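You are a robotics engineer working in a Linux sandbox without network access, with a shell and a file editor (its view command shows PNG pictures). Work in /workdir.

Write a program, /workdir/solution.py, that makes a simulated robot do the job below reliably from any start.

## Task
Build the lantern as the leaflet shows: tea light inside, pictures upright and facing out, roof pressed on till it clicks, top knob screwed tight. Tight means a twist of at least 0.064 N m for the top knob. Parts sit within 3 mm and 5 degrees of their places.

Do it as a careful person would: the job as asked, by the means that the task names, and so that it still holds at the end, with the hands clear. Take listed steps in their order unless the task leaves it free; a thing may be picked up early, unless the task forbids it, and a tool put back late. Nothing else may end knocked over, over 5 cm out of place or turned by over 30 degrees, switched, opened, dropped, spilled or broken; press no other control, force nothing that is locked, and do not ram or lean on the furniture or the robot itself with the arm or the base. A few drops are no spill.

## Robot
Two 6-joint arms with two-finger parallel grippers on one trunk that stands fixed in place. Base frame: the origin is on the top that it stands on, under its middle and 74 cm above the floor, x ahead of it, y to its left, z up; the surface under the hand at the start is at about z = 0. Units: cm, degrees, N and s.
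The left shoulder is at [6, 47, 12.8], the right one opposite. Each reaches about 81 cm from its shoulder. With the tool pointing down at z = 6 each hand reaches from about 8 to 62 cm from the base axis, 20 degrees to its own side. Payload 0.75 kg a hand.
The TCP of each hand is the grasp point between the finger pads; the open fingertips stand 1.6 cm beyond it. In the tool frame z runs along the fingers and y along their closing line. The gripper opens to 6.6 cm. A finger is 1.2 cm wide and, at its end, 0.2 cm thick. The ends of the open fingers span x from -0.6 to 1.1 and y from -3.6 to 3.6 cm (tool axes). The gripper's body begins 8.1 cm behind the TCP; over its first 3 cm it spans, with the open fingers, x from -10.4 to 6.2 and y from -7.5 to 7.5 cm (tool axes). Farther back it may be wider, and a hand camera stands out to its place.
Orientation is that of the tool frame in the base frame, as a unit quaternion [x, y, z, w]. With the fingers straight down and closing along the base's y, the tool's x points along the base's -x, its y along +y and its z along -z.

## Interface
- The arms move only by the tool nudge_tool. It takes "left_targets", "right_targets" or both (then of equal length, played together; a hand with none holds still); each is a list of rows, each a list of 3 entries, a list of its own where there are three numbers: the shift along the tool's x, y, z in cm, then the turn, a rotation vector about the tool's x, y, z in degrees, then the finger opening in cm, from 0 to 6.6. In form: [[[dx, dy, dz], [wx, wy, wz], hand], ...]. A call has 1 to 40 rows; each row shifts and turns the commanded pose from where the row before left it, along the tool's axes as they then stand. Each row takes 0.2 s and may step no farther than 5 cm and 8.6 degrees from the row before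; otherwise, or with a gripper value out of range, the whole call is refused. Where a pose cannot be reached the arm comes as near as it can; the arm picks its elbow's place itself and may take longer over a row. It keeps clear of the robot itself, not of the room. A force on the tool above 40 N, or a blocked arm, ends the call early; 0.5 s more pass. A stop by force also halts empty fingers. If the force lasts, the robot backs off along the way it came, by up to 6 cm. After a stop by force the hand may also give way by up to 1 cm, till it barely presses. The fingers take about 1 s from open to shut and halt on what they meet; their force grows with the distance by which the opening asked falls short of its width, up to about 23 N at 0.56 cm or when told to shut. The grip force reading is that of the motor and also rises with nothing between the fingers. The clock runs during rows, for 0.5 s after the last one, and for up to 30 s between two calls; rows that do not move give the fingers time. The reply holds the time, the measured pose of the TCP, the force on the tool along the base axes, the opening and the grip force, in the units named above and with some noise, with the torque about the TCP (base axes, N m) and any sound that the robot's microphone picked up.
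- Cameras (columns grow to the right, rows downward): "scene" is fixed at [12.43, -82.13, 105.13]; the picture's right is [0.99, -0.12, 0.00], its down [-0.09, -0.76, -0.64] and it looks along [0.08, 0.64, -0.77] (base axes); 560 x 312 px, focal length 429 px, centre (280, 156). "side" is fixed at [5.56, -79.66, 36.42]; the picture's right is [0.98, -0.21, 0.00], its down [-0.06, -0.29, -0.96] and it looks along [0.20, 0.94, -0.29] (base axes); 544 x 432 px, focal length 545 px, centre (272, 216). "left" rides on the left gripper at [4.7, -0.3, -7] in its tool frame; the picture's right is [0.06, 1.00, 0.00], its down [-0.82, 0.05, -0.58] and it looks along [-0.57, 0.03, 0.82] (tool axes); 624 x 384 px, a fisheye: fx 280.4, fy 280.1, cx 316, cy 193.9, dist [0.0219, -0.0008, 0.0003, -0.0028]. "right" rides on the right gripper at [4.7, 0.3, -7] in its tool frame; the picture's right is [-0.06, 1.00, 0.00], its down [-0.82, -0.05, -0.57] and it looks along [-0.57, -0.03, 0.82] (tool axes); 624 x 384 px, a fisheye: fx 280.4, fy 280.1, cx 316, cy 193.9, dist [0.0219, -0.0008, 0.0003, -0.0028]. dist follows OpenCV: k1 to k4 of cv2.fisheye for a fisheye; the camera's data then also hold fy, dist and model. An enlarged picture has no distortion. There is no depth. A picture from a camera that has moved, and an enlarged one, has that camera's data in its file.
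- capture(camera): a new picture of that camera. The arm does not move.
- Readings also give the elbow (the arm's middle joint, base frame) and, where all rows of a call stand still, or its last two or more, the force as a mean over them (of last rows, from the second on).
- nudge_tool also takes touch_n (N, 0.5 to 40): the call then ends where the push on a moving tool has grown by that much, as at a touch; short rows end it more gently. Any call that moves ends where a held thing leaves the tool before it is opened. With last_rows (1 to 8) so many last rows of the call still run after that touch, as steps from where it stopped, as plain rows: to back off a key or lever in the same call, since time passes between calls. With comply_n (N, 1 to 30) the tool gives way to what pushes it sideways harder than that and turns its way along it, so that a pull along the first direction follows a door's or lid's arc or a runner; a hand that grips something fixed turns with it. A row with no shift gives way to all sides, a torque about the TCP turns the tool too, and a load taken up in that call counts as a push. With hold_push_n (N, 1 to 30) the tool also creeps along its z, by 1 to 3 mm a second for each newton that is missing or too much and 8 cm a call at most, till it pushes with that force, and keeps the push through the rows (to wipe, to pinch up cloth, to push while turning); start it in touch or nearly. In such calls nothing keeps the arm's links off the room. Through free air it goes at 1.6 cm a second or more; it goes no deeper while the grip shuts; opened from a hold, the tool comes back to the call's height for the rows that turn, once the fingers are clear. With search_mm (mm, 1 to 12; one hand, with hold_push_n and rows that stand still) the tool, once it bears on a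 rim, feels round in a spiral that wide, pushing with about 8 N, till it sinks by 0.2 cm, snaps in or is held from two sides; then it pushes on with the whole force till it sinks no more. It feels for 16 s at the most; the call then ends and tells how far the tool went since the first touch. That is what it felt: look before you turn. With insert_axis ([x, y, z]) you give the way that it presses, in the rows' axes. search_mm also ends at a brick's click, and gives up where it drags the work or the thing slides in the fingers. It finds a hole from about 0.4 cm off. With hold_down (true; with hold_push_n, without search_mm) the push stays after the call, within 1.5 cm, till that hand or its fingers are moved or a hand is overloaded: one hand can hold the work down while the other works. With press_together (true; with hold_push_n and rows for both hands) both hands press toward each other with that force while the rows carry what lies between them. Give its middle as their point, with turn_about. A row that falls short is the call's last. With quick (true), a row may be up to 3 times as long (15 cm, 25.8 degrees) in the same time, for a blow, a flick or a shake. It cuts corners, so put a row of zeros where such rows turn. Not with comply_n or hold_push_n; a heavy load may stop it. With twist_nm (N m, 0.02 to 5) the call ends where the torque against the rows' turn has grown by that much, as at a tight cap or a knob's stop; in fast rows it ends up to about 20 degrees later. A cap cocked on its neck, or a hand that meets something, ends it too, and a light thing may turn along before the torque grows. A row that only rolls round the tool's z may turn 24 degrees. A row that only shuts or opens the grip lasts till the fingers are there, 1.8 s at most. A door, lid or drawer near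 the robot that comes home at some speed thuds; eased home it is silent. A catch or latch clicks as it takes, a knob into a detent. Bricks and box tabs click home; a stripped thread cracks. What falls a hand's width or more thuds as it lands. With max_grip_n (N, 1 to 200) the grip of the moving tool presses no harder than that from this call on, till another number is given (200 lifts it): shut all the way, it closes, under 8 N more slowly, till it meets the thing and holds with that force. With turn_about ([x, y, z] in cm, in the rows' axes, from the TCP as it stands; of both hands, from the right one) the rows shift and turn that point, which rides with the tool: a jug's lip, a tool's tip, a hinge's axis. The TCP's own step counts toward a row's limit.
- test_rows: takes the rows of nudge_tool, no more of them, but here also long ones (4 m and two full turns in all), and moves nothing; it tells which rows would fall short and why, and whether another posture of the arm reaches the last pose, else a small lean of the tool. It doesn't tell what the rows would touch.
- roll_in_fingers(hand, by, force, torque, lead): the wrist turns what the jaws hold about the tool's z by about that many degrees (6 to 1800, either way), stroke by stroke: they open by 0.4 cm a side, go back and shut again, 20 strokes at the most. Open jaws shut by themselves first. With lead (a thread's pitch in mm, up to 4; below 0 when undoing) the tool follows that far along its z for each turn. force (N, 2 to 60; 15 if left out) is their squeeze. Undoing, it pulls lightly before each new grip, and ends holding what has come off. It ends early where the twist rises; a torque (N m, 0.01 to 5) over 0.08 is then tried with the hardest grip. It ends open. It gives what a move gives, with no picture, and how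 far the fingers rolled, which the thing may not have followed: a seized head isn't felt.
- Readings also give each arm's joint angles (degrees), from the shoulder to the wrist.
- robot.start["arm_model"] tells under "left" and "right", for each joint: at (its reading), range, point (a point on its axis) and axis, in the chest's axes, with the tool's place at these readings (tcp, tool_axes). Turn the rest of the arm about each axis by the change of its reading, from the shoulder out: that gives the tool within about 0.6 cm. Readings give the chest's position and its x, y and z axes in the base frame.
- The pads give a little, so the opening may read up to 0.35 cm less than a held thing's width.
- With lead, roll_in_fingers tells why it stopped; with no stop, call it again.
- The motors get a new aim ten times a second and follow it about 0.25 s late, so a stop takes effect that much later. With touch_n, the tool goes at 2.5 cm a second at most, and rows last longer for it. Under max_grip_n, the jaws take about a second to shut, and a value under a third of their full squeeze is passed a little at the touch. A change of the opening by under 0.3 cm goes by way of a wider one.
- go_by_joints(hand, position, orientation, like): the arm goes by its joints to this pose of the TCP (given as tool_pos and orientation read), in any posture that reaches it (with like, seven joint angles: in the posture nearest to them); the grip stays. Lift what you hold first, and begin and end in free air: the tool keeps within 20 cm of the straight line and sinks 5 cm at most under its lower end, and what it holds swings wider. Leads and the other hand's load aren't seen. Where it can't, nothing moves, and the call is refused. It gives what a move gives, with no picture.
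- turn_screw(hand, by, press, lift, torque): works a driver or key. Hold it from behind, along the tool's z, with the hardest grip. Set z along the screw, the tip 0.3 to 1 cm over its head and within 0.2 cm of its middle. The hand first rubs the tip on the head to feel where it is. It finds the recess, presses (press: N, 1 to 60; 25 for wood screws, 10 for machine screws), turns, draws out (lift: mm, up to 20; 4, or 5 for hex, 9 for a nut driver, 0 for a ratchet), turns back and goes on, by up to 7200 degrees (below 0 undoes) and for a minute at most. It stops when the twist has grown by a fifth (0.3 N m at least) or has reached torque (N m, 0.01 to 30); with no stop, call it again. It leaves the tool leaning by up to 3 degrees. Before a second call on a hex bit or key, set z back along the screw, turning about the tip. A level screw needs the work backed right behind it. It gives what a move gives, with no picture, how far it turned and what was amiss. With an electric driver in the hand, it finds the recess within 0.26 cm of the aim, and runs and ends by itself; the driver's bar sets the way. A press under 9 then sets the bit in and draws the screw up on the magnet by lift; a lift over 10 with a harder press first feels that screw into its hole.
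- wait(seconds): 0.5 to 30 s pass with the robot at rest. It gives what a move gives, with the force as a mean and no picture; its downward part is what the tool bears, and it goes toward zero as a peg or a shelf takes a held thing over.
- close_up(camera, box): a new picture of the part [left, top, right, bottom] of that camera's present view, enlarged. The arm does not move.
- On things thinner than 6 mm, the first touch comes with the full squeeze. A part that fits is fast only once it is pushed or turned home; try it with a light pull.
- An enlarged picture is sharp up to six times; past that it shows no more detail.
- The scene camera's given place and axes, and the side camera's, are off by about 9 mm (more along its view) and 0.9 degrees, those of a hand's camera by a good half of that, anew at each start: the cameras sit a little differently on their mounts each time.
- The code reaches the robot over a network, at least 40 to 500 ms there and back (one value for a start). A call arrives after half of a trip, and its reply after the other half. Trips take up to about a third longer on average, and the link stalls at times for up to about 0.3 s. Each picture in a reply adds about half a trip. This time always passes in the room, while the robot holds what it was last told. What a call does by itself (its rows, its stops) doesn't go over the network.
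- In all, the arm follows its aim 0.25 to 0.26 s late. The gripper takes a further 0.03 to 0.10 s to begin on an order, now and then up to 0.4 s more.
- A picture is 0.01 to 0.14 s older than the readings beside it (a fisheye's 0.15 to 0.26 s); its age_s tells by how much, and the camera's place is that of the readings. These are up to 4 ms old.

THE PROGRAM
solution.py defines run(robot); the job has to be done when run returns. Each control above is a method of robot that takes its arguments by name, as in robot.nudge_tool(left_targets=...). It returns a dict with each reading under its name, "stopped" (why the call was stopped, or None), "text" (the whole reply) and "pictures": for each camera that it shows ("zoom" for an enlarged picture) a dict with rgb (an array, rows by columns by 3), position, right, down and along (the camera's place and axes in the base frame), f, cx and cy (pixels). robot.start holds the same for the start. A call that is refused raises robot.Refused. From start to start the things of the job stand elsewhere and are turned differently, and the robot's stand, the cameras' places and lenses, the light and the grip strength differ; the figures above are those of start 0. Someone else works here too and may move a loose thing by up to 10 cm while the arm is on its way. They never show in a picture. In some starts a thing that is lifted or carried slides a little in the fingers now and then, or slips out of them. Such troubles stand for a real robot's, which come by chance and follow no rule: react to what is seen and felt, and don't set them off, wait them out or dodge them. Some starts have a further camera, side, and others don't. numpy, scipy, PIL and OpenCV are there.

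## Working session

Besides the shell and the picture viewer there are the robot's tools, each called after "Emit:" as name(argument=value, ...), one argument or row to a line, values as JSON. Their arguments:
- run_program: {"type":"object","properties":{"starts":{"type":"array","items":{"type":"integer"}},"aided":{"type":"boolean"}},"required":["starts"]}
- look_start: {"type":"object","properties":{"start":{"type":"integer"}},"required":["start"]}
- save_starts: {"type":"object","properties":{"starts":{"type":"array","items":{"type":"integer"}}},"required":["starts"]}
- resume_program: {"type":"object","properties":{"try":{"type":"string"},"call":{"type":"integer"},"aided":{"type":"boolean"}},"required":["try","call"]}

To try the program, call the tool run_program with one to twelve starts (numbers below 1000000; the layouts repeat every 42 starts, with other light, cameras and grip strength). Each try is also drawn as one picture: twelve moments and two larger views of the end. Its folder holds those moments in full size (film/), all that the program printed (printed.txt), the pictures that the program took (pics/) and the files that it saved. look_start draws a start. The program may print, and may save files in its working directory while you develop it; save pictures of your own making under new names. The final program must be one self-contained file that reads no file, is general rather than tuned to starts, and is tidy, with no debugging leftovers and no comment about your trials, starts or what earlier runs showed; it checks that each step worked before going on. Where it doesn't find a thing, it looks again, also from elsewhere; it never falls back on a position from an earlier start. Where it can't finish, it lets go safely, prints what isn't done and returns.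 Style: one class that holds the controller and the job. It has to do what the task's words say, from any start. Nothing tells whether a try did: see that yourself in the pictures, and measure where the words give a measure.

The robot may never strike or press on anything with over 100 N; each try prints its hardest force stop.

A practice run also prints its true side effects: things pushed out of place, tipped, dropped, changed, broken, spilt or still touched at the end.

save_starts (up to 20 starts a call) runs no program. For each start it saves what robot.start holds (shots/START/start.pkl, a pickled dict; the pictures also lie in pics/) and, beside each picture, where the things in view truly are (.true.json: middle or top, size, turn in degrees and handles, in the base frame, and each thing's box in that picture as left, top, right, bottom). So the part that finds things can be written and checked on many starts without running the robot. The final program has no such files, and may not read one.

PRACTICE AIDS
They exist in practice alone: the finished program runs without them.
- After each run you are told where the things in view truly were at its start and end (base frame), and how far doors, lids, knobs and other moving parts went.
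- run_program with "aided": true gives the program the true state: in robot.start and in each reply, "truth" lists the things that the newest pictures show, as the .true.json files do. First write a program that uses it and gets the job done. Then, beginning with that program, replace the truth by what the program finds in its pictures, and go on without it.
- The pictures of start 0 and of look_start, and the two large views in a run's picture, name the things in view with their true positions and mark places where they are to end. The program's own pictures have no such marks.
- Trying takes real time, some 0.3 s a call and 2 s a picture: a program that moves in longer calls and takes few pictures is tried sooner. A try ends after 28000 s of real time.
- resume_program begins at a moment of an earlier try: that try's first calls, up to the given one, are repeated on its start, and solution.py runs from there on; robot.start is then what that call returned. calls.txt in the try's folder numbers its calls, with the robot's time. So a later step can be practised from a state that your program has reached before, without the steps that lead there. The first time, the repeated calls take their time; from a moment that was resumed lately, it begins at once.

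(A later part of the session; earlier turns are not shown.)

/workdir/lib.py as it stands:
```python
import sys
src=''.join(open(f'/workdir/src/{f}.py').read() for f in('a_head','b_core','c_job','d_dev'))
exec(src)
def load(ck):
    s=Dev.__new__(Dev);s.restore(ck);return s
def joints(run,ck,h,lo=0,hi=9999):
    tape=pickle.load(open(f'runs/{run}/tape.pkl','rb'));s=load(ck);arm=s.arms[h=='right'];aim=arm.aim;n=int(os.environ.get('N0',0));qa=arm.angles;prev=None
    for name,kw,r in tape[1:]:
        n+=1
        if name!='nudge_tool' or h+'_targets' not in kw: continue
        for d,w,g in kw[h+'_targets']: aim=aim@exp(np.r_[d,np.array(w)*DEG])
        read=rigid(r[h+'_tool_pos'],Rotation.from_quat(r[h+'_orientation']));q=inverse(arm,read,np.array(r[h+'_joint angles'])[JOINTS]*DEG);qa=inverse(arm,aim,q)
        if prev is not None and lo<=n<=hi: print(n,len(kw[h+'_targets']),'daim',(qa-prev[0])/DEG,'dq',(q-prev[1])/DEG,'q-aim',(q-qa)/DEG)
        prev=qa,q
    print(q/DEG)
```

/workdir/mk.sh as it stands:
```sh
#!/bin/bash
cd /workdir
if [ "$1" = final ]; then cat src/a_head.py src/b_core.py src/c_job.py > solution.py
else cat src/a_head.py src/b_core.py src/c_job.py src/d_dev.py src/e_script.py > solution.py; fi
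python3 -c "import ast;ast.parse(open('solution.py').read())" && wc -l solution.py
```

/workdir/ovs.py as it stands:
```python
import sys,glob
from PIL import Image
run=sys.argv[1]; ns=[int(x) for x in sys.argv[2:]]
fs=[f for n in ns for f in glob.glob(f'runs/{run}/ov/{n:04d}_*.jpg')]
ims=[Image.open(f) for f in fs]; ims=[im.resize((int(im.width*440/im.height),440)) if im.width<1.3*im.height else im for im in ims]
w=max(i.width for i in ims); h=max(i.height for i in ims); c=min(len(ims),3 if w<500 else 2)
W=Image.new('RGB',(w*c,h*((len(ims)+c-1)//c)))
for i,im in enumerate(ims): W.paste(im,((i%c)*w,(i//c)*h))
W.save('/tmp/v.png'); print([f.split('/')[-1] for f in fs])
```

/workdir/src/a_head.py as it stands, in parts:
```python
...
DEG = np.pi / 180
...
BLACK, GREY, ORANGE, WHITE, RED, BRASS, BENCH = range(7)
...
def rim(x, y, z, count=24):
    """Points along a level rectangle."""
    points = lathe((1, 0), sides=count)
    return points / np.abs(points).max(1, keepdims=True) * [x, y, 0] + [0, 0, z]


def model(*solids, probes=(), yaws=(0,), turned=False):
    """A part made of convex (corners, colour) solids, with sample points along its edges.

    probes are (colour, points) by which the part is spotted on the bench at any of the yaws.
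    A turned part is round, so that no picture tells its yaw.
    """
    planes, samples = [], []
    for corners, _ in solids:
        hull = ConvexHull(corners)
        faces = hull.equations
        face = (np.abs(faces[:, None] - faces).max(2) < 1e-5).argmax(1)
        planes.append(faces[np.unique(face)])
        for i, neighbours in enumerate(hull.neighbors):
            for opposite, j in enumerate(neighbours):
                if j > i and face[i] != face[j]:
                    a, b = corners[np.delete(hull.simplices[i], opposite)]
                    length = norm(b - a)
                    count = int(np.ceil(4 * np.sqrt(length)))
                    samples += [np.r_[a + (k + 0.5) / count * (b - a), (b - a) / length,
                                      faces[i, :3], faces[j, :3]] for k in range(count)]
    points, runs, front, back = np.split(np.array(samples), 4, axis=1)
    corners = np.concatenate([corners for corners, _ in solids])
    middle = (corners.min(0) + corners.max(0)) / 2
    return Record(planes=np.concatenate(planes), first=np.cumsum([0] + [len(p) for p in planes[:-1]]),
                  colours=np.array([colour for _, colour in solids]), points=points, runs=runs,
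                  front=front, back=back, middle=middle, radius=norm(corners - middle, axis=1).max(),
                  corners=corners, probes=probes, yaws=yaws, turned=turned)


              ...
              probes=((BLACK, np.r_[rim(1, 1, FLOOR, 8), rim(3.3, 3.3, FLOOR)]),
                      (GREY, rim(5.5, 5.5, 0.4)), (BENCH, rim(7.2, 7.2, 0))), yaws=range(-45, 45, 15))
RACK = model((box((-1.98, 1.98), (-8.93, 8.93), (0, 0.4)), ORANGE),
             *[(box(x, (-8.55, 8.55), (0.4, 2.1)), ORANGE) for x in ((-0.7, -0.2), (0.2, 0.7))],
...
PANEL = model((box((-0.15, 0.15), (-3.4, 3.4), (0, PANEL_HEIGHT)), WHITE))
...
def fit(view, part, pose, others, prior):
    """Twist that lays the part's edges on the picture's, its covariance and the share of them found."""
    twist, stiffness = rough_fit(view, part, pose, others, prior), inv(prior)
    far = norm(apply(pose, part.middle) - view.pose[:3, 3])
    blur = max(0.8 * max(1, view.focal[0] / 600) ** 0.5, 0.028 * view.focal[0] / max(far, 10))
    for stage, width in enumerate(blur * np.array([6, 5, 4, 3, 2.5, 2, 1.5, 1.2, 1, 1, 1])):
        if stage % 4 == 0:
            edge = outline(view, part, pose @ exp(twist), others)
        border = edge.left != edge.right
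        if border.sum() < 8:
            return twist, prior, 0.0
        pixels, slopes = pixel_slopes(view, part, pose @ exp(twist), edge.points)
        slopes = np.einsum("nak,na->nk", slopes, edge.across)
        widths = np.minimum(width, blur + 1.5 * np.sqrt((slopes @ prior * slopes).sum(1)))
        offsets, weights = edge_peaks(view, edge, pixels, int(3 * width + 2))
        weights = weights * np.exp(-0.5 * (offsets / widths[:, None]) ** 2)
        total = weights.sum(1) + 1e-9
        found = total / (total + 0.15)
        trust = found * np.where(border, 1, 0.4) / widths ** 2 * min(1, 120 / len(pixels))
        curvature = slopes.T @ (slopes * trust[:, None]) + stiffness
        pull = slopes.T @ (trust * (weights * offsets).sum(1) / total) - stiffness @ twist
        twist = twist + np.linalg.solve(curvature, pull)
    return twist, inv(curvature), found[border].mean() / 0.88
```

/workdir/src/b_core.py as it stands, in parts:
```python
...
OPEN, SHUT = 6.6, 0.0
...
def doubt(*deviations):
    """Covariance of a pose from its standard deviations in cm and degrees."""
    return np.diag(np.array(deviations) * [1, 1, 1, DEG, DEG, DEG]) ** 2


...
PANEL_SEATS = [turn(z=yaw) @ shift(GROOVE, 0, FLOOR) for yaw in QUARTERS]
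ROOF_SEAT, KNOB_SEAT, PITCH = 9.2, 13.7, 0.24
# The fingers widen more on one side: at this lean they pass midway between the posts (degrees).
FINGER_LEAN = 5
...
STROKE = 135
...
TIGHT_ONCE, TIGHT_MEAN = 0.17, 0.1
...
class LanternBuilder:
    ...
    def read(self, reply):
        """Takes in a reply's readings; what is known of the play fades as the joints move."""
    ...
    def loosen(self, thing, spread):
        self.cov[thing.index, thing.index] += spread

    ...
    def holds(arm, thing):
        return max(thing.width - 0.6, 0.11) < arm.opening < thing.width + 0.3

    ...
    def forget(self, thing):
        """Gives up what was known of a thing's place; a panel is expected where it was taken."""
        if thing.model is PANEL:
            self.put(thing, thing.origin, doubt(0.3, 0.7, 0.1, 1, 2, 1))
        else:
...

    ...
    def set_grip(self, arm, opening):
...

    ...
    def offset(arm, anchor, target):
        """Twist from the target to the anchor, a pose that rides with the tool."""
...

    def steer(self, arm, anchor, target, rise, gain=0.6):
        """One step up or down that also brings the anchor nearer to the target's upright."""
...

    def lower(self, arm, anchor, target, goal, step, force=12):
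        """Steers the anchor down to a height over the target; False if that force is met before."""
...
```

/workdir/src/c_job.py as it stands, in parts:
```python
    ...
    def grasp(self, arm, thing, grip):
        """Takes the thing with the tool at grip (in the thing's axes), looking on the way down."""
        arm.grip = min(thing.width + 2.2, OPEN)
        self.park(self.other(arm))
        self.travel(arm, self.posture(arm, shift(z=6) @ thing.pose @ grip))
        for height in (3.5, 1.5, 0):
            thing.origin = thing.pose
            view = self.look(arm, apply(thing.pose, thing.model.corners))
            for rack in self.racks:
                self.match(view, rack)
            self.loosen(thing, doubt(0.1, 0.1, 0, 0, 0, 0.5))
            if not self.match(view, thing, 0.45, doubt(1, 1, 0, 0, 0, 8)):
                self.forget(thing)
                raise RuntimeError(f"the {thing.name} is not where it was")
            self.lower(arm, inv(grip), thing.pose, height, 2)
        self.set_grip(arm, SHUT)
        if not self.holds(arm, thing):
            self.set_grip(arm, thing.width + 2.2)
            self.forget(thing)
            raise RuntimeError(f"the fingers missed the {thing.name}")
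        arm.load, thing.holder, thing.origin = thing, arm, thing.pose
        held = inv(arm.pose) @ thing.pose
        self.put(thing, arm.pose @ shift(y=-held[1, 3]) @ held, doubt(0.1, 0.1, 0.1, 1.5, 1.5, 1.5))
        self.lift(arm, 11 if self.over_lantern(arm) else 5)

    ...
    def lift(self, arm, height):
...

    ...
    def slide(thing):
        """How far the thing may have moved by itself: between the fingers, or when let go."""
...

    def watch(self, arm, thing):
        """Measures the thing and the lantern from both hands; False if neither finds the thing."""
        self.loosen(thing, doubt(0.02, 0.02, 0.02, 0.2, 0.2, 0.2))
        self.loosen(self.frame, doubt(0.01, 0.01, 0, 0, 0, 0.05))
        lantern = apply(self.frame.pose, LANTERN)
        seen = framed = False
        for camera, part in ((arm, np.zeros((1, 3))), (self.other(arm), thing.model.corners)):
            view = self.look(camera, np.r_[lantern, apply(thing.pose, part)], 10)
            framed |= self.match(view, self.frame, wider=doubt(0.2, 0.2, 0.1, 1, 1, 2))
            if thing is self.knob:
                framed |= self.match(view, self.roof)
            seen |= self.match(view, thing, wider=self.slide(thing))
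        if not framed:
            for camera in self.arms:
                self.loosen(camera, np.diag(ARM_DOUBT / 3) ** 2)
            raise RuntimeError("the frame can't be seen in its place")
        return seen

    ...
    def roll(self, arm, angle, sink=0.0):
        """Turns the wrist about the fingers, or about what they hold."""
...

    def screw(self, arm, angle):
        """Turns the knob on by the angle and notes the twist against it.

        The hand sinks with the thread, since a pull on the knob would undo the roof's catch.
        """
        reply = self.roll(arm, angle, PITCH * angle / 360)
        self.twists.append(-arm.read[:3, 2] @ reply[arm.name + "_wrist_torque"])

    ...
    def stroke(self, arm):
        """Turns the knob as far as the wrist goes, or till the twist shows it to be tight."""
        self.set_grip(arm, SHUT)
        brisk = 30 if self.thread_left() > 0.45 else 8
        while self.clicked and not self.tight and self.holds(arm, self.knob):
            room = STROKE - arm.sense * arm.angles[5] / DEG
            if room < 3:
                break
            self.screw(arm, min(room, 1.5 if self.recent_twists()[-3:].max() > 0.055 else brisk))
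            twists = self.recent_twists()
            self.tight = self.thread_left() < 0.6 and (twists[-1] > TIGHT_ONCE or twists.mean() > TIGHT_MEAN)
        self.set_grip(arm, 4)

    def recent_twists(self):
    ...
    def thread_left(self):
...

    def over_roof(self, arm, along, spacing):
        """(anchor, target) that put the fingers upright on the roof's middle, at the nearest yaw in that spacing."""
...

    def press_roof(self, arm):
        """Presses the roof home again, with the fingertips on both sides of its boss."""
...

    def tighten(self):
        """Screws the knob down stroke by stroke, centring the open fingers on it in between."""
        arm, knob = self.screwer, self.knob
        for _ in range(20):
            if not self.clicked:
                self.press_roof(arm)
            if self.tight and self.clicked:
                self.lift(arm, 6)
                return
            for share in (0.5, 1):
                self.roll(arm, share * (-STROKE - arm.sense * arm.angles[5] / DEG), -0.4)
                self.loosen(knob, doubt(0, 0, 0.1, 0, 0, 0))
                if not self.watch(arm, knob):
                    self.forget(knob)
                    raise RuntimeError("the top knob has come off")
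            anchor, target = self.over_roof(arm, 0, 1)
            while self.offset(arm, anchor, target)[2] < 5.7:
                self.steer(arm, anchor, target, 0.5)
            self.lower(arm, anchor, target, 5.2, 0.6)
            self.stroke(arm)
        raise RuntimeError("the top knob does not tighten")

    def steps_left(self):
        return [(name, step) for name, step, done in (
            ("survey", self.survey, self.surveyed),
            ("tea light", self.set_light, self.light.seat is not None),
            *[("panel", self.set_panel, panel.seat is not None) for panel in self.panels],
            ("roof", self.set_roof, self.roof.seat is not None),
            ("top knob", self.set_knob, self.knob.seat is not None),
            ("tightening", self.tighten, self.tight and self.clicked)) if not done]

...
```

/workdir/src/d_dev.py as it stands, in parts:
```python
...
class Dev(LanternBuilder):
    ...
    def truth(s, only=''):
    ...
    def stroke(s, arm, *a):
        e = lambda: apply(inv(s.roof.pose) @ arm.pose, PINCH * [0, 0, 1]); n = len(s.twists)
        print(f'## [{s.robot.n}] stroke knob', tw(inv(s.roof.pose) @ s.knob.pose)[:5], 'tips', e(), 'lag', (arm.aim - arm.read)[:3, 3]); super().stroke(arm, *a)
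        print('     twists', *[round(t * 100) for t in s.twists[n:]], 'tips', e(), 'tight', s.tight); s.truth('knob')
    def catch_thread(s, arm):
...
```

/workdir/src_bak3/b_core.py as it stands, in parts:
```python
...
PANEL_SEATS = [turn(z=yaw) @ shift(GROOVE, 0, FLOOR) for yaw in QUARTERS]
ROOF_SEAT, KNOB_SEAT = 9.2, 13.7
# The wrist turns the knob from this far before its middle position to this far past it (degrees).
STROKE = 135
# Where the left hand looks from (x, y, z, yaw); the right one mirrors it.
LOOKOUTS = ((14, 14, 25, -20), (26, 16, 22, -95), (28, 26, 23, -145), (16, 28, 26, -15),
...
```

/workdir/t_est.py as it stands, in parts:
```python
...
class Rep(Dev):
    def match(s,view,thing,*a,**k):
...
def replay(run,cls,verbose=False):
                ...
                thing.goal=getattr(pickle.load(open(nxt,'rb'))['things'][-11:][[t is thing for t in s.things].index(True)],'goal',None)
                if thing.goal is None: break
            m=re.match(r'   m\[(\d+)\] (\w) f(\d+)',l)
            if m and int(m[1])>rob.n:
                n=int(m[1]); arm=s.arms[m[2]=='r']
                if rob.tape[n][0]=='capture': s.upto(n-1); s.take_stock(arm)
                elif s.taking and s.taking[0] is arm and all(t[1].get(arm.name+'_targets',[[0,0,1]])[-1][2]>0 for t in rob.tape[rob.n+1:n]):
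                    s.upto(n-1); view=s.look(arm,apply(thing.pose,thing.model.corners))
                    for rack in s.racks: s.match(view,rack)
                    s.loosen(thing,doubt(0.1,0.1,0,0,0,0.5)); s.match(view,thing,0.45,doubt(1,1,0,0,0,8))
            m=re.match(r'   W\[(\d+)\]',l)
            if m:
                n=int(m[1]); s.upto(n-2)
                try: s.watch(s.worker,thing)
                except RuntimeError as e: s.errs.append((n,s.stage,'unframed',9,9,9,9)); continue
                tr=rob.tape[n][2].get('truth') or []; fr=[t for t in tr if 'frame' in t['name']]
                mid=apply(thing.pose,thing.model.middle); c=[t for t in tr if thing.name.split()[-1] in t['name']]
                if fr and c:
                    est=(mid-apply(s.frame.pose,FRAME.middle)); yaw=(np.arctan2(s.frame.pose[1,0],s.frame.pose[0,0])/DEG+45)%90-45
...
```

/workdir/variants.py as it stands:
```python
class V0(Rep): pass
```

```bash
cd /workdir && python3 - <<'E'
import re
def sub(f,a,b):
    s=open(f).read(); assert s.count(a)==1,(f,a,s.count(a)); open(f,'w').write(s.replace(a,b))
A,B,C,D=['src/'+n for n in('a_head.py','b_core.py','c_job.py','d_dev.py')]
sub(A,"def model(*solids, probes=(), yaws=(0,), turned=False):","def model(*solids, probes=(), yaws=(0,), turned=False, fewest=8):")
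sub(A,"""    A turned part is round, so that no picture tells its yaw.
""","""    A turned part is round, so that no picture tells its yaw. A fit needs the fewest edge points in view.
""")
sub(A,"corners=corners, probes=probes, yaws=yaws, turned=turned)","corners=corners, probes=probes, yaws=yaws, turned=turned, fewest=fewest)")
sub(A,"""(GREY, rim(5.5, 5.5, 0.4)), (BENCH, rim(7.2, 7.2, 0))), yaws=range(-45, 45, 15))""","""(GREY, rim(5.5, 5.5, 0.4)), (BENCH, rim(7.2, 7.2, 0))),
              yaws=range(-45, 45, 15), fewest=45)""")
sub(A,"        if border.sum() < 8:\n            return twist, prior, 0.0","        if border.sum() < part.fewest:\n            return twist, prior, 0.0")
sub(B,"ROOF_SEAT, KNOB_SEAT, PITCH = 9.2, 13.7, 0.24\n","ROOF_SEAT, KNOB_SEAT = 9.2, 13.7\n# How far the hand sinks for each turn of the knob: ahead of the thread, so that it presses lightly.\nFEED = 0.24\n")
sub(C,"PITCH * angle / 360","FEED * angle / 360")
sub(C,'''        """Turns the knob as far as the wrist goes, or till the twist shows it to be tight."""
        self.set_grip(arm, SHUT)
        brisk = 30 if self.thread_left() > 0.45 else 8
        while self.clicked and not self.tight and self.holds(arm, self.knob):''','''        """Turns the knob as far as the wrist goes; True if a high twist ends that early."""
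        self.set_grip(arm, SHUT)
        brisk, stiff = 30 if self.thread_left() > 0.45 else 8, False
        while self.clicked and not stiff and self.holds(arm, self.knob):''')
sub(C,'''            self.tight = self.thread_left() < 0.6 and (twists[-1] > TIGHT_ONCE or twists.mean() > TIGHT_MEAN)
        self.set_grip(arm, 4)
''','''            stiff = twists[-1] > TIGHT_ONCE or twists.mean() > TIGHT_MEAN
        self.set_grip(arm, 4)
        return stiff

    def wind_back(self, arm):
        """Turns the open fingers back round the knob, measuring it on the way."""
        for share in (0.5, 1):
            self.roll(arm, share * (-STROKE - arm.sense * arm.angles[5] / DEG), -0.4)
            self.loosen(self.knob, doubt(0, 0, 0.1, 0, 0, 0))
            if not self.watch(arm, self.knob):
                self.forget(self.knob)
                raise RuntimeError("the top knob has come off")
''')
s=open(C).read(); i=s.index("    def tighten(self):"); j=s.index("    def steps_left(self):")
s=s[:i]+'''    def tighten(self):
        """Screws the knob down stroke by stroke, till it is felt to be tight and seen to be home."""
        arm, stiff = self.screwer, 0
        for _ in range(20):
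            if not self.clicked:
                self.press_roof(arm)
            self.wind_back(arm)
            self.tight = stiff > 0 and self.thread_left() < (0.27 if stiff == 1 else 0.36)
            if self.tight and self.clicked:
                self.lift(arm, 6)
                return
            if stiff > 2:
                break
            if stiff:
                self.twists += [np.median(self.twists)] * 10
            anchor, target = self.over_roof(arm, 0, 1)
            while self.offset(arm, anchor, target)[2] < 5.7:
                self.steer(arm, anchor, target, 0.5)
            self.lower(arm, anchor, target, 5.2, 0.6)
            stiff = stiff + 1 if self.stroke(arm) else 0
        raise RuntimeError("the top knob does not screw home")

'''+s[j:]
open(C,'w').write(s)
sub(D,"(arm.aim - arm.read)[:3, 3]); super().stroke(arm, *a)","(arm.aim - arm.read)[:3, 3]); ok = super().stroke(arm, *a)")
sub(D,"'tight', s.tight); s.truth('knob')","'tight', ok); s.truth('knob'); return ok\n    def wind_back(s, arm):\n        super().wind_back(arm); print('   thread left', round(s.thread_left(), 2))")
E
./mk.sh; grep -nE "^## |Setback|tea light (ok|NO)|TRUE electric|checkpoint" runs/033_start30/log.txt | sed -n '1,60p' | cut -c1-170
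```

```text
1578 solution.py
1:== checkpoint s0 call 0 clock 0.0
2:## [0] look_out left [14. 14. 25.]
9:## [2] look_out left [26. 16. 22.]
15:   m[5] l f280 tea light ok sup 0.88 n 144 chi 5 [-0.5   0.31  0.31  0.39 -0.29  0.32]
16:## [5] look_out left [28. 26. 23.]
26:## [9] look_out left [16. 28. 26.]
36:## [13] look_out right [ 14. -14.  25.]
46:## [17] look_out right [ 26. -16.  22.]
55:## [19] look_out right [ 28. -26.  23.]
63:## [22] look_out right [ 16. -28.  26.]
68:## [24] look_out left [19.29 15.64 21.97]
76:## [26] look_out right [19.38 -6.34 21.98]
87:== checkpoint s1 call 30 clock 70.3
88:   TRUE electric tea light [29.7, 21.9, 2.0] yaw 7.0 tilt 0
96:## [30] grasp tea light left at [ 29.54  21.64   0.01  -0.01  -0.   165.  ] grip [  0.21   0.     2.68   0.   175.     0.  ]
98:   m[33] l f517 tea light NO sup 0.85 n 165 chi 33 [-0.51  0.46  0.52  0.92  0.51 -0.02]
115:Setback: the tea light is not where it was
116:== checkpoint b33 call 33 clock 83.1
117:   TRUE electric tea light [29.7, 21.9, 2.0] yaw 7.0 tilt 0
135:   m[36] l f280 tea light ok sup 0.88 n 167 chi 5 [-0.61  0.48 -0.02  0.18  0.62  0.07]
142:## [37] grasp tea light left at [ 29.49  21.72   0.     0.1   -0.01 165.  ] grip [  0.21   0.     2.68   0.   175.     0.  ]
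144:   m[39] l f514 tea light NO sup 0.86 n 164 chi 25 [-0.3   0.17  0.38  0.08  0.64 -0.16]
161:Setback: the tea light is not where it was
162:== checkpoint b39 call 39 clock 89.2
163:   TRUE electric tea light [29.7, 21.9, 2.0] yaw 7.0 tilt 0
180:   m[42] l f280 tea light ok sup 0.89 n 167 chi 3 [ 0.26  0.49  0.04  0.13  0.35 -0.  ]
187:## [43] grasp tea light left at [ 29.53  21.74   0.01   0.08  -0.01 165.  ] grip [  0.21   0.     2.68   0.   175.     0.  ]
189:   m[45] l f516 tea light ok sup 0.87 n 164 chi 10 [-0.07 -0.17  0.21 -0.19  0.42 -0.12]
196:   m[51] l f386 tea light ok sup 0.82 n 176 chi 19 [-0.36  0.08  0.39  0.4   0.55  0.14]
201:   m[55] l f371 tea light ok sup 0.78 n 170 chi 15 [-0.3   0.08  0.3   0.08  0.6   0.  ]
211:   m[66] l f570 tea light ok sup 0.82 n 130 chi 0 [-0.05 -0.    0.05 -0.31 -0.33 -0.  ]
213:   m[67] r f606 tea light ok sup 0.27 n 90 chi 18 [-1.47 -0.02 -0.07 -2.16 -7.46 -0.05]
215:## [67] line_up
224:   m[75] l f378 tea light ok sup 0.86 n 130 chi 1 [-0.01  0.    0.02  0.07  0.1  -0.  ]
227:   m[76] r f874 tea light ok sup 0.94 n 21 chi 1 [ 0.29 -0.   -0.3   0.34 -1.97  0.  ]
235:   m[82] l f386 tea light ok sup 0.83 n 124 chi 1 [-0.31  0.    0.33 -0.22  2.32  0.01]
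239:## [84] leave [ 0.28  0.06 -0.05  0.45  0.9   0.62]
243:   m[89] l f567 tea light ok sup 0.93 n 131 chi 16 [-0.02  0.03  0.26 -0.01  0.54  0.  ]
245:   m[90] r f876 tea light ok sup 0.73 n 74 chi 2 [-0.15 -0.32  0.04  1.29  0.06 -0.  ]
247:== checkpoint s2 call 90 clock 153.9
248:   TRUE electric tea light [19.6, 5.1, 3.8] yaw -158.0 tilt 0
256:## [90] grasp panel left at [  24.22   19.99    0.37   -0.28   -0.12 -179.63] grip [  0.     0.65   7.96 127.28 127.28  -0.  ]
282:## [114] line_up
312:## [137] leave [-0.02  0.    0.14 -0.02  0.05 -0.15]
320:== checkpoint s3 call 143 clock 225.1
321:   TRUE electric tea light [19.5, 5.1, 3.8] yaw -159.0 tilt 0
329:## [143] grasp panel left at [  24.16   30.05    0.36   -0.13   -0.15 -179.52] grip [  0.     0.65   7.96 127.28 127.28  -0.  ]
354:## [166] line_up
385:## [190] leave [-0.12 -0.06  0.11 -0.12  0.3   0.13]
393:== checkpoint s4 call 196 clock 293.9
394:   TRUE electric tea light [19.5, 5.1, 3.8] yaw -158.0 tilt 0
402:## [196] grasp panel right at [  24.51  -10.12    0.42   -0.53   -0.06 -179.47] grip [   0.     -0.65    7.96 -127.28  127.28    0.  ]
426:## [218] line_up
456:## [241] leave [ 0.02  0.14  0.15  0.07  0.18 -0.19]
464:== checkpoint s5 call 247 clock 361.4
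465:   TRUE electric tea light [19.5, 5.2, 3.8] yaw -158.0 tilt 0
473:## [247] grasp panel right at [  24.68  -20.02    0.42   -0.31    0.16 -179.32] grip [  0.     0.87   7.99 123.13 123.13  -8.61]
499:## [271] line_up
528:## [293] leave [-0.1   0.07  0.13  0.24 -0.11 -0.15]
536:== checkpoint s6 call 298 clock 430.2
```

```bash
cd /workdir && python3 ovs.py 033_start30 33 39 51 55 66 67; grep -h "tea light \(ok\|NO\)" runs/033_start{26,36,37,38,39,19,31}/log.txt | awk '$3!="f280"' | cut -c1-120 | head -50
```

```text
['0033_left.jpg', '0039_left.jpg', '0051_left.jpg', '0055_left.jpg', '0066_left.jpg', '0067_right.jpg']
   m[30] r f466 tea light ok sup 0.97 n 163 chi 0 [-0.03  0.   -0.11 -0.14  0.14 -0.02]
   m[35] r f371 tea light ok sup 0.97 n 168 chi 0 [ 0.05 -0.   -0.03 -0.07  0.15 -0.08]
   m[39] r f371 tea light ok sup 0.91 n 167 chi 1 [-0.01 -0.02 -0.01  0.08  0.22 -0.13]
   m[48] r f536 tea light ok sup 0.72 n 127 chi 0 [ 0.03 -0.   -0.08 -0.41  0.77 -0.  ]
   m[49] l f589 tea light ok sup 0.60 n 51 chi 1 [ 0.1  -0.04 -0.03  0.82  0.77 -0.06]
   m[59] r f382 tea light ok sup 0.61 n 128 chi 0 [-0.02  0.    0.02  0.35  0.29 -0.  ]
   m[60] l f873 tea light ok sup 0.69 n 21 chi 0 [-0.01 -0.    0.1  -0.04  0.07 -0.  ]
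   m[69] r f388 tea light ok sup 0.55 n 100 chi 0 [-0.08  0.01  0.1   0.54 -0.1   0.01]
   m[76] r f516 tea light ok sup 0.93 n 131 chi 8 [ 0.02  0.    0.19  0.42 -0.25 -0.  ]
   m[77] l f873 tea light ok sup 0.75 n 85 chi 0 [-0.07 -0.02 -0.11 -0.71  0.28 -0.  ]
   m[30] l f485 tea light ok sup 0.88 n 164 chi 5 [-0.33  0.18  0.11 -0.21 -0.18 -0.06]
   m[35] l f371 tea light ok sup 0.83 n 165 chi 1 [ 0.01 -0.03  0.06 -0.19  0.32 -0.01]
   m[39] l f371 tea light ok sup 0.78 n 167 chi 2 [-0.01  0.04  0.03 -0.03  0.41 -0.08]
   m[49] l f567 tea light ok sup 0.85 n 129 chi 0 [-0.01 -0.    0.03 -0.26  0.22 -0.  ]
   m[50] r f577 tea light NO sup 0.19 n 103 chi 18 [ -0.99   0.01  -1.23   0.26 -13.12  -0.07]
   m[59] l f378 tea light ok sup 0.81 n 128 chi 0 [-0.01  0.    0.03  0.05 -0.39 -0.  ]
   m[60] r f884 tea light ok sup 0.88 n 22 chi 0 [ 0.12  0.01 -0.1   0.28 -2.29 -0.01]
   m[65] l f388 tea light ok sup 0.84 n 102 chi 0 [-0.09 -0.    0.1  -0.06  0.53  0.  ]
   m[73] l f536 tea light ok sup 0.95 n 131 chi 11 [-0.07  0.03  0.2  -0.11  0.49  0.  ]
   m[74] r f891 tea light ok sup 0.78 n 93 chi 2 [-0.21 -0.4   0.09  0.9  -0.09 -0.  ]
   m[31] l f470 tea light ok sup 0.93 n 167 chi 2 [ 0.06  0.12  0.02  0.1   0.58 -0.04]
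   m[36] l f370 tea light ok sup 0.94 n 169 chi 1 [-0.    0.04  0.02  0.08  0.19 -0.04]
   m[41] l f370 tea light ok sup 0.89 n 167 chi 0 [-0.02 -0.    0.01  0.07  0.05 -0.02]
   m[51] l f564 tea light ok sup 0.74 n 130 chi 0 [ 0.05  0.02 -0.03 -0.03 -0.72 -0.01]
   m[52] r f482 tea light ok sup 0.67 n 110 chi 1 [-0.12 -0.07 -0.07  0.16  0.64  0.02]
   m[61] l f384 tea light ok sup 0.79 n 130 chi 0 [-0.01 -0.    0.04 -0.03  0.23  0.  ]
   m[62] r f790 tea light ok sup 0.72 n 91 chi 7 [ 0.11  0.13 -0.24 -0.58  0.62 -0.09]
   m[68] l f388 tea light ok sup 0.79 n 100 chi 1 [-0.1  -0.04  0.11  0.    1.12  0.03]
   m[69] r f796 tea light ok sup 0.45 n 68 chi 1 [ 0.19 -0.03 -0.17 -0.68 -6.47  0.  ]
   m[76] l f518 tea light ok sup 0.93 n 135 chi 13 [-0.05  0.09  0.2   0.09  0.75  0.  ]
   m[77] r f797 tea light ok sup 0.79 n 84 chi 2 [-0.28 -0.29  0.11 -0.61 -1.69  0.  ]
   m[29] r f498 tea light ok sup 0.96 n 173 chi 1 [-0.04  0.1   0.32  0.22  0.19 -0.14]
   m[34] r f393 tea light ok sup 0.96 n 170 chi 0 [ 0.04  0.    0.   -0.16 -0.07  0.04]
   m[39] r f372 tea light ok sup 0.93 n 166 chi 0 [ 0.01 -0.01  0.02 -0.09 -0.09  0.05]
   m[48] r f581 tea light ok sup 0.79 n 129 chi 0 [ 0.06 -0.   -0.01  0.33  0.31  0.  ]
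   m[49] l f603 tea light ok sup 0.52 n 96 chi 0 [ 0.05 -0.    0.02 -0.79  0.26  0.01]
   m[57] r f386 tea light ok sup 0.79 n 128 chi 0 [ 0.01  0.01  0.01  0.53 -1.07  0.01]
   m[58] l f893 tea light ok sup 0.55 n 89 chi 1 [-0.04 -0.06 -0.01 -0.57  0.18 -0.08]
   m[64] r f384 tea light ok sup 0.77 n 101 chi 0 [-0.12  0.03  0.12  0.21  0.36  0.04]
   m[65] l f893 tea light NO sup 0.34 n 69 chi 1 [ 0.08  0.02 -0.03 -0.43  2.26  0.02]
   m[73] r f559 tea light ok sup 0.98 n 134 chi 7 [-0.02 -0.04  0.17  0.05  0.25  0.  ]
   m[74] l f893 tea light ok sup 0.74 n 87 chi 0 [ 0.05 -0.05 -0.1  -0.24 -0.45 -0.  ]
   m[30] l f505 tea light ok sup 0.96 n 163 chi 2 [-0.16  0.32 -0.02  0.01 -0.3  -0.16]
   m[35] l f374 tea light ok sup 0.92 n 173 chi 0 [ 0.01  0.02 -0.    0.07  0.04  0.01]
   m[40] l f371 tea light ok sup 0.93 n 170 chi 2 [-0.05 -0.01  0.05  0.06  0.25  0.07]
   m[49] l f581 tea light ok sup 0.79 n 132 chi 0 [ 0.03  0.01 -0.08 -0.26  0.67 -0.01]
   m[50] r f481 tea light ok sup 0.78 n 40 chi 0 [ 0.09 -0.02 -0.04  0.11  0.02  0.01]
   m[60] l f383 tea light ok sup 0.73 n 129 chi 0 [ 0.01 -0.   -0.03 -0.1   0.83 -0.  ]
   m[61] r f787 tea light ok sup 0.99 n 20 chi 0 [-0.07  0.01  0.31  0.13  0.45 -0.  ]
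   m[66] l f388 tea light ok sup 0.70 n 97 chi 0 [-0.04 -0.   -0.18 -0.12 -0.08  0.  ]
```

View /tmp/v.png

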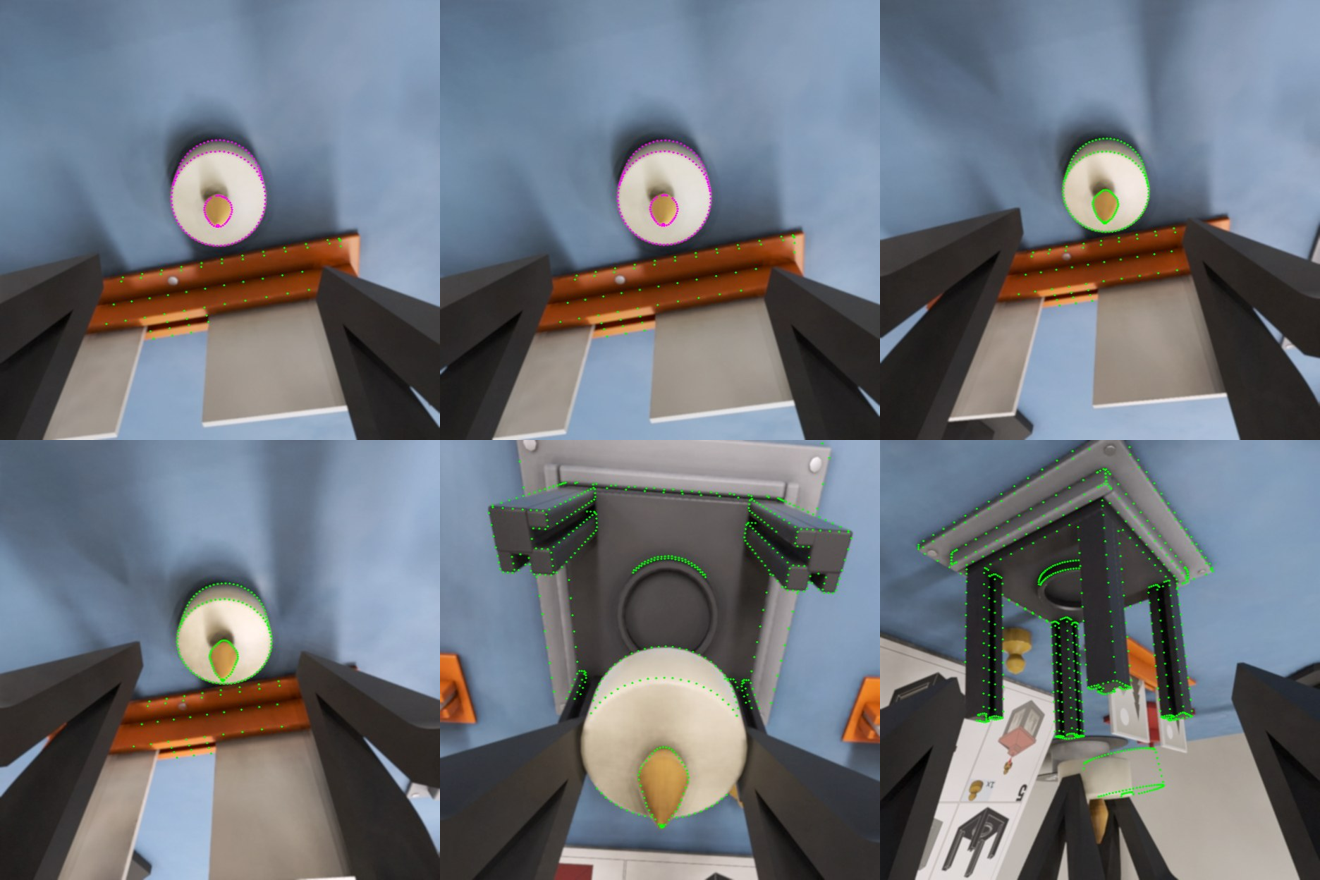

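```bash
cd /workdir && sed -n '70,200p' t_est.py; cat est_sum.py; cat variants.py | head -30; grep -E "m\[(33|39|45|51|55)\]" runs/033_start30/log.txt | cut -c1-130
```

```text
                tr=rob.tape[n][2].get('truth') or []; fr=[t for t in tr if 'frame' in t['name']]
                mid=apply(thing.pose,thing.model.middle); c=[t for t in tr if thing.name.split()[-1] in t['name']]
                if fr and c:
                    est=(mid-apply(s.frame.pose,FRAME.middle)); yaw=(np.arctan2(s.frame.pose[1,0],s.frame.pose[0,0])/DEG+45)%90-45
                    est=s.frame.pose[:3,:3].T@est; k=round((np.arctan2(s.frame.pose[1,0],s.frame.pose[0,0])/DEG)/90)*90; est=apply(turn(z=k+fr[0]['yaw']+90),est)
                    e=min((est-(np.array(t['centre'])-fr[0]['centre']) for t in c),key=norm); s.errs.append((n,s.stage,thing.name,*e,thing.holder is not None)); print('   ERR',e)
            if l.startswith('== checkpoint s'):
                s.stage+=1; s.upto(int(l.split()[4])); s.seated(thing)
            Dev.shots.clear()
      except StopIteration: pass
    return s.rows,s.errs
exec(open('variants.py').read())
if __name__=='__main__':
    cls=globals()[sys.argv[1]]; out={}
    for run in sys.argv[2:]:
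        out[run]=replay(os.path.basename(run),cls,os.environ.get('V'))
    if not os.environ.get('V'): pickle.dump(out,open(f'/tmp/est_{sys.argv[1]}.pkl','wb'))
import pickle,sys,numpy as np
np.set_printoptions(suppress=True,precision=3,linewidth=200)
for v in sys.argv[1:]:
    out=pickle.load(open(f'/tmp/est_{v}.pkl','rb')); R=[(k[-11:],*r) for k,(rows,e) in out.items() for r in rows]; E=[(k[-11:],*r) for k,(rows,e) in out.items() for r in e]
    print('==',v,len(out),'runs; unframed',[e[:2] for e in E if e[3]=='unframed'])
    for name in('frame','tea light','panel','roof','top knob'):
        for w in(True,False):
            r=[x for x in R if x[4]==name and x[3]==w]
            if r: print(f'  {name:9s}','worker ' if w else 'watcher',len(r),'NO',sum(not x[5] for x in r),'sup',np.percentile([x[6] for x in r],[2,10,50]).round(2),'chi',np.percentile([x[7] for x in r],[50,90,99,100]).round())
    for name in('tea light','panel','roof'):
        for held in (True,False):
            e=np.array([x[4:7] for x in E if x[3]==name and x[7]==held]); m=np.median(e,0); d=np.linalg.norm((e-m)[:,:2],axis=1)
            print(f'  ERR {name:9s}','held' if held else 'free',len(e),'median',m,'xy',np.percentile(d,[50,90,100]),'z',np.percentile(abs(e[:,2]-m[2]),[50,90,100]))
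class V0(Rep): pass
   m[33] l f517 rack      ok sup 0.75 n 58 chi 2 [-0.24  0.72 -0.29  1.16  0.35 -0.41]
   m[33] l f517 tea light NO sup 0.85 n 165 chi 33 [-0.51  0.46  0.52  0.92  0.51 -0.02]
   m[39] l f514 rack      ok sup 0.78 n 57 chi 7 [-0.23  0.26 -0.31  0.45  0.32 -0.05]
   m[39] l f514 tea light NO sup 0.86 n 164 chi 25 [-0.3   0.17  0.38  0.08  0.64 -0.16]
   m[45] l f516 rack      ok sup 0.69 n 59 chi 5 [-0.12 -0.16 -0.18 -0.29  0.08 -0.  ]
   m[45] l f516 tea light ok sup 0.87 n 164 chi 10 [-0.07 -0.17  0.21 -0.19  0.42 -0.12]
   m[51] l f386 rack      ok sup 0.82 n 47 chi 3 [-0.33  0.16 -0.28  0.3   0.48 -0.01]
   m[51] l f386 tea light ok sup 0.82 n 176 chi 19 [-0.36  0.08  0.39  0.4   0.55  0.14]
   m[55] l f371 rack      ok sup 0.81 n 43 chi 3 [-0.24  0.13 -0.25  0.22  0.33  0.01]
   m[55] l f371 tea light ok sup 0.78 n 170 chi 15 [-0.3   0.08  0.3   0.08  0.6   0.  ]
```

```bash
cd /workdir && python3 - <<'E'
s=open('t_est.py').read()
a="""                    for rack in s.racks: s.match(view,rack)
                    s.loosen(thing,doubt(0.1,0.1,0,0,0,0.5)); s.match(view,thing,0.45,doubt(1,1,0,0,0,8))
"""
assert a in s
s=s.replace(a,"                    s.glook(view,thing)\n")
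open('t_est.py','w').write(s)
open('variants.py','w').write('''class V0(Rep):
    def glook(s,view,thing):
        for rack in s.racks: s.match(view,rack)
        s.loosen(thing,doubt(0.1,0.1,0,0,0,0.5)); s.match(view,thing,0.45,doubt(1,1,0,0,0,8)); s.gnote(view,thing)
    def gnote(s,view,thing):
        r=s.rows[-1] if s.rows else None
        if r and r[3]==thing.name: s.rows[-1]=r[:3]+('g '+r[3],)+r[4:]
class V1(V0):
    def glook(s,view,thing):
        s.loosen(thing,doubt(0.1,0.1,0,0,0,0.5)); s.match(view,thing,0.45,doubt(1,1,0,0,0,8)); s.gnote(view,thing)
        for rack in s.racks: s.match(view,rack)
class V2(V0):
    def glook(s,view,thing):
        s.loosen(thing,doubt(0.1,0.1,0,0,0,0.5)); s.match(view,thing,0.45,doubt(1,1,0,0,0,8)); s.gnote(view,thing)
        if thing.model is PANEL:
            for rack in s.racks: s.match(view,rack)
''')
s=open('est_sum.py').read().replace("for name in('frame','tea light','panel','roof','top knob'):","for name in('rack','g tea light','g panel','g roof','g top knob','frame','tea light','panel','roof','top knob'):")
open('est_sum.py','w').write(s)
E
cat lib.py | head -20; (ON=1 python3 t_est.py V0 runs/033_* > /tmp/v0.txt 2>&1 &  ON=1 python3 t_est.py V1 runs/033_* > /tmp/v1.txt 2>&1; wait); tail -3 /tmp/v0.txt /tmp/v1.txt; python3 est_sum.py V0 V1
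```

```text
import sys
src=''.join(open(f'/workdir/src/{f}.py').read() for f in('a_head','b_core','c_job','d_dev'))
exec(src)
def load(ck):
    s=Dev.__new__(Dev);s.restore(ck);return s
def joints(run,ck,h,lo=0,hi=9999):
    tape=pickle.load(open(f'runs/{run}/tape.pkl','rb'));s=load(ck);arm=s.arms[h=='right'];aim=arm.aim;n=int(os.environ.get('N0',0));qa=arm.angles;prev=None
    for name,kw,r in tape[1:]:
        n+=1
        if name!='nudge_tool' or h+'_targets' not in kw: continue
        for d,w,g in kw[h+'_targets']: aim=aim@exp(np.r_[d,np.array(w)*DEG])
        read=rigid(r[h+'_tool_pos'],Rotation.from_quat(r[h+'_orientation']));q=inverse(arm,read,np.array(r[h+'_joint angles'])[JOINTS]*DEG);qa=inverse(arm,aim,q)
        if prev is not None and lo<=n<=hi: print(n,len(kw[h+'_targets']),'daim',(qa-prev[0])/DEG,'dq',(q-prev[1])/DEG,'q-aim',(q-qa)/DEG)
        prev=qa,q
    print(q/DEG)
== V0 8 runs; unframed []
  rack      worker  153 NO 8 sup [0.4  0.72 0.94] chi [1. 2. 7. 8.]
  rack      watcher 8 NO 0 sup [0.68 0.74 0.79] chi [0. 1. 1. 1.]
  g tea light worker  26 NO 1 sup [0.77 0.83 0.9 ] chi [ 1. 13. 30. 33.]
  g panel   worker  96 NO 0 sup [0.88 0.91 0.97] chi [1. 3. 5. 5.]
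  g roof    worker  24 NO 0 sup [0.94 0.95 0.98] chi [1. 2. 4. 4.]
  g top knob worker  26 NO 0 sup [0.65 0.67 0.81] chi [ 1. 10. 21. 22.]
  frame     worker  162 NO 3 sup [0.49 0.53 0.7 ] chi [ 0.  1.  4. 19.]
  frame     watcher 196 NO 1 sup [0.59 0.7  0.83] chi [0. 1. 4. 5.]
  tea light worker  32 NO 0 sup [0.58 0.65 0.82] chi [0. 2. 7. 7.]
  tea light watcher 28 NO 4 sup [0.13 0.23 0.75] chi [ 1. 14. 18. 18.]
  panel     worker  132 NO 0 sup [0.85 0.88 0.99] chi [ 0.  1.  8. 11.]
  panel     watcher 133 NO 0 sup [0.67 0.77 0.9 ] chi [ 1.  4. 10. 20.]
  roof      worker  31 NO 0 sup [0.83 0.89 1.  ] chi [ 0.  5. 14. 17.]
  roof      watcher 31 NO 0 sup [0.73 0.75 0.85] chi [0. 3. 4. 5.]
  top knob  worker  5 NO 0 sup [0.64 0.65 0.76] chi [0. 4. 6. 6.]
  top knob  watcher 5 NO 0 sup [0.73 0.74 0.87] chi [1. 2. 2. 2.]
  ERR tea light held 24 median [-0.011 -0.013  0.286] xy [0.072 0.219 0.503] z [0.058 0.338 0.515]
  ERR tea light free 8 median [-0.024  0.007  0.3  ] xy [0.061 0.372 0.405] z [0.027 0.077 0.147]
  ERR panel     held 97 median [-0.003  0.004  0.285] xy [0.069 0.114 0.166] z [0.038 0.067 0.12 ]
  ERR panel     free 32 median [-0.002  0.017  0.207] xy [0.06  0.102 0.156] z [0.01  0.031 0.06 ]
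  ERR roof      held 17 median [-0.019 -0.04   0.346] xy [0.058 0.094 0.117] z [0.035 0.065 0.129]
  ERR roof      free 8 median [-0.012 -0.016  0.351] xy [0.027 0.07  0.083] z [0.02  0.118 0.199]
== V1 8 runs; unframed []
  rack      worker  153 NO 12 sup [0.37 0.7  0.94] chi [ 2.  5.  9. 12.]
  rack      watcher 8 NO 0 sup [0.68 0.72 0.78] chi [0. 1. 1. 1.]
  g tea light worker  26 NO 0 sup [0.79 0.83 0.9 ] chi [1. 2. 2. 2.]
  g panel   worker  96 NO 0 sup [0.85 0.89 0.96] chi [0. 1. 2. 2.]
  g roof    worker  24 NO 0 sup [0.94 0.95 0.99] chi [0. 1. 3. 3.]
  g top knob worker  26 NO 0 sup [0.71 0.73 0.8 ] chi [1. 1. 2. 2.]
  frame     worker  162 NO 8 sup [0.49 0.54 0.7 ] chi [0. 1. 3. 5.]
  frame     watcher 196 NO 1 sup [0.59 0.7  0.83] chi [0. 1. 4. 4.]
  tea light worker  32 NO 0 sup [0.58 0.65 0.82] chi [0. 2. 7. 8.]
  tea light watcher 28 NO 4 sup [0.13 0.24 0.75] chi [ 1. 14. 19. 20.]
  panel     worker  132 NO 0 sup [0.85 0.89 0.99] chi [ 0.  1.  6. 10.]
  panel     watcher 133 NO 0 sup [0.69 0.76 0.9 ] chi [ 1.  4.  8. 10.]
  roof      worker  31 NO 0 sup [0.82 0.92 0.99] chi [0. 3. 7. 8.]
  roof      watcher 31 NO 0 sup [0.72 0.76 0.85] chi [0. 2. 4. 5.]
  top knob  worker  5 NO 0 sup [0.64 0.66 0.76] chi [0. 3. 5. 6.]
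  top knob  watcher 5 NO 0 sup [0.73 0.74 0.88] chi [1. 2. 2. 2.]
  ERR tea light held 24 median [-0.011 -0.014  0.297] xy [0.068 0.185 0.503] z [0.058 0.33  0.504]
  ERR tea light free 8 median [-0.024  0.008  0.3  ] xy [0.062 0.37  0.403] z [0.027 0.077 0.148]
  ERR panel     held 97 median [-0.001  0.005  0.284] xy [0.07  0.114 0.178] z [0.037 0.069 0.121]
  ERR panel     free 32 median [-0.002  0.021  0.206] xy [0.056 0.107 0.16 ] z [0.012 0.033 0.065]
  ERR roof      held 17 median [-0.01  -0.029  0.339] xy [0.063 0.099 0.108] z [0.034 0.064 0.124]
  ERR roof      free 8 median [-0.012 -0.016  0.349] xy [0.026 0.063 0.08 ] z [0.024 0.118 0.198]tail: option used in invalid context -- 3
```

```bash
cd /workdir && cat > ed.py <<'E'
def sub(f,a,b):
    s=open(f).read(); assert s.count(a)==1,(f,a,s.count(a)); open(f,'w').write(s.replace(a,b))
A,B,C,D=['/workdir/src/'+n for n in('a_head.py','b_core.py','c_job.py','d_dev.py')]
E
python3 - <<'E'
exec(open('ed.py').read())
sub(C,'''            for rack in self.racks:
                self.match(view, rack)
            self.loosen(thing, doubt(0.1, 0.1, 0, 0, 0, 0.5))
            if not self.match(view, thing, 0.45, doubt(1, 1, 0, 0, 0, 8)):
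                self.forget(thing)
                raise RuntimeError(f"the {thing.name} is not where it was")
''','''            self.loosen(thing, doubt(0.1, 0.1, 0, 0, 0, 0.5))
            if not self.match(view, thing, 0.45, doubt(1, 1, 0, 0, 0, 8)):
                self.forget(thing)
                raise RuntimeError(f"the {thing.name} is not where it was")
            for rack in self.racks:
                self.match(view, rack)
''')
sub(C,'''            seen |= self.match(view, thing, wider=self.slide(thing))
''','''            settled = seen and thing is self.light
            seen |= self.match(view, thing, wider=None if settled else self.slide(thing))
''')
E
(ON=1 python3 t_est.py V1 runs/033_* > /tmp/v1.txt 2>&1 & ON=1 python3 t_est.py V2 runs/033_* > /tmp/v2.txt 2>&1; wait);  python3 est_sum.py V1 V2 | grep -E "==|light|frame|ERR"; python3 - <<'E'
import pickle,numpy as np
out=pickle.load(open('/tmp/est_V1.pkl','rb'))
for k,(rows,e) in out.items():
    print(k[-7:],*[(x[0],np.round(np.array(x[3:6])-[0,0,0.2],2).tolist()) for x in e if x[2]=='tea light'])
E
```

```text
== V1 8 runs; unframed []
  g tea light worker  26 NO 0 sup [0.79 0.83 0.9 ] chi [1. 2. 2. 2.]
  frame     worker  162 NO 6 sup [0.49 0.53 0.7 ] chi [0. 1. 3. 5.]
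  frame     watcher 196 NO 1 sup [0.59 0.7  0.83] chi [0. 1. 4. 4.]
  tea light worker  32 NO 0 sup [0.58 0.65 0.82] chi [0. 2. 7. 8.]
  tea light watcher 28 NO 7 sup [0.07 0.18 0.73] chi [ 5. 18. 32. 34.]
  ERR tea light held 24 median [-0.02  -0.019  0.297] xy [0.069 0.236 0.497] z [0.073 0.38  0.504]
  ERR tea light free 8 median [-0.024  0.012  0.3  ] xy [0.056 0.11  0.111] z [0.027 0.149 0.221]
  ERR panel     held 97 median [-0.001  0.     0.285] xy [0.071 0.113 0.175] z [0.038 0.067 0.12 ]
  ERR panel     free 32 median [-0.003  0.018  0.206] xy [0.057 0.103 0.163] z [0.013 0.03  0.05 ]
  ERR roof      held 17 median [-0.01  -0.029  0.339] xy [0.063 0.105 0.11 ] z [0.034 0.066 0.124]
  ERR roof      free 8 median [-0.012 -0.016  0.35 ] xy [0.028 0.063 0.079] z [0.024 0.119 0.199]
== V2 8 runs; unframed []
  g tea light worker  26 NO 0 sup [0.79 0.84 0.91] chi [1. 2. 2. 2.]
  frame     worker  162 NO 7 sup [0.49 0.54 0.7 ] chi [0. 1. 4. 6.]
  frame     watcher 196 NO 1 sup [0.59 0.7  0.83] chi [0. 1. 4. 4.]
  tea light worker  32 NO 0 sup [0.58 0.66 0.81] chi [0. 2. 6. 6.]
  tea light watcher 28 NO 7 sup [0.07 0.2  0.74] chi [ 4. 24. 53. 60.]
  ERR tea light held 24 median [-0.04  -0.018  0.316] xy [0.096 0.376 0.501] z [0.076 0.371 0.485]
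  ERR tea light free 8 median [-0.024  0.013  0.299] xy [0.055 0.108 0.109] z [0.025 0.155 0.216]
  ERR panel     held 97 median [-0.003  0.004  0.285] xy [0.07  0.111 0.143] z [0.036 0.065 0.122]
  ERR panel     free 32 median [-0.004  0.022  0.204] xy [0.062 0.133 0.143] z [0.011 0.032 0.061]
  ERR roof      held 17 median [-0.009 -0.029  0.336] xy [0.067 0.103 0.11 ] z [0.032 0.067 0.123]
  ERR roof      free 8 median [-0.009 -0.015  0.35 ] xy [0.029 0.062 0.076] z [0.023 0.119 0.2  ]
start19 (52, [0.01, 0.07, 0.1]) (62, [-0.02, -0.01, 0.08]) (69, [-0.05, -0.05, 0.03]) (74, [-0.01, -0.01, 0.22])
start26 (49, [-0.11, -0.13, 0.6]) (60, [-0.01, -0.0, -0.04]) (70, [0.01, -0.16, 0.01]) (77, [0.04, 0.0, 0.1])
start30 (67, [-0.0, -0.03, 0.13]) (76, [-0.28, -0.04, 0.17]) (83, [-0.05, -0.01, 0.21]) (90, [-0.14, 0.02, 0.32])
start31 (51, [-0.02, 0.13, 0.1]) (60, [0.06, -0.02, 0.01]) (65, [0.01, -0.02, -0.03]) (71, [-0.03, 0.04, 0.07])
start36 (50, [0.05, 0.03, 0.1]) (60, [0.01, -0.01, 0.05]) (66, [-0.17, -0.02, 0.14]) (74, [-0.04, -0.1, 0.1])
start37 (52, [-0.05, -0.01, 0.13]) (62, [-0.15, -0.16, 0.22]) (69, [-0.07, -0.04, 0.15]) (77, [-0.02, 0.07, 0.12])
start38 (49, [0.01, -0.02, 0.05]) (58, [-0.48, 0.17, 0.55]) (65, [-0.37, 0.19, 0.49]) (74, [0.02, 0.05, 0.07])
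start39 (50, [-0.04, -0.01, 0.03]) (61, [0.01, -0.06, -0.25]) (67, [0.03, -0.11, -0.15]) (75, [-0.03, 0.01, 0.08])
```

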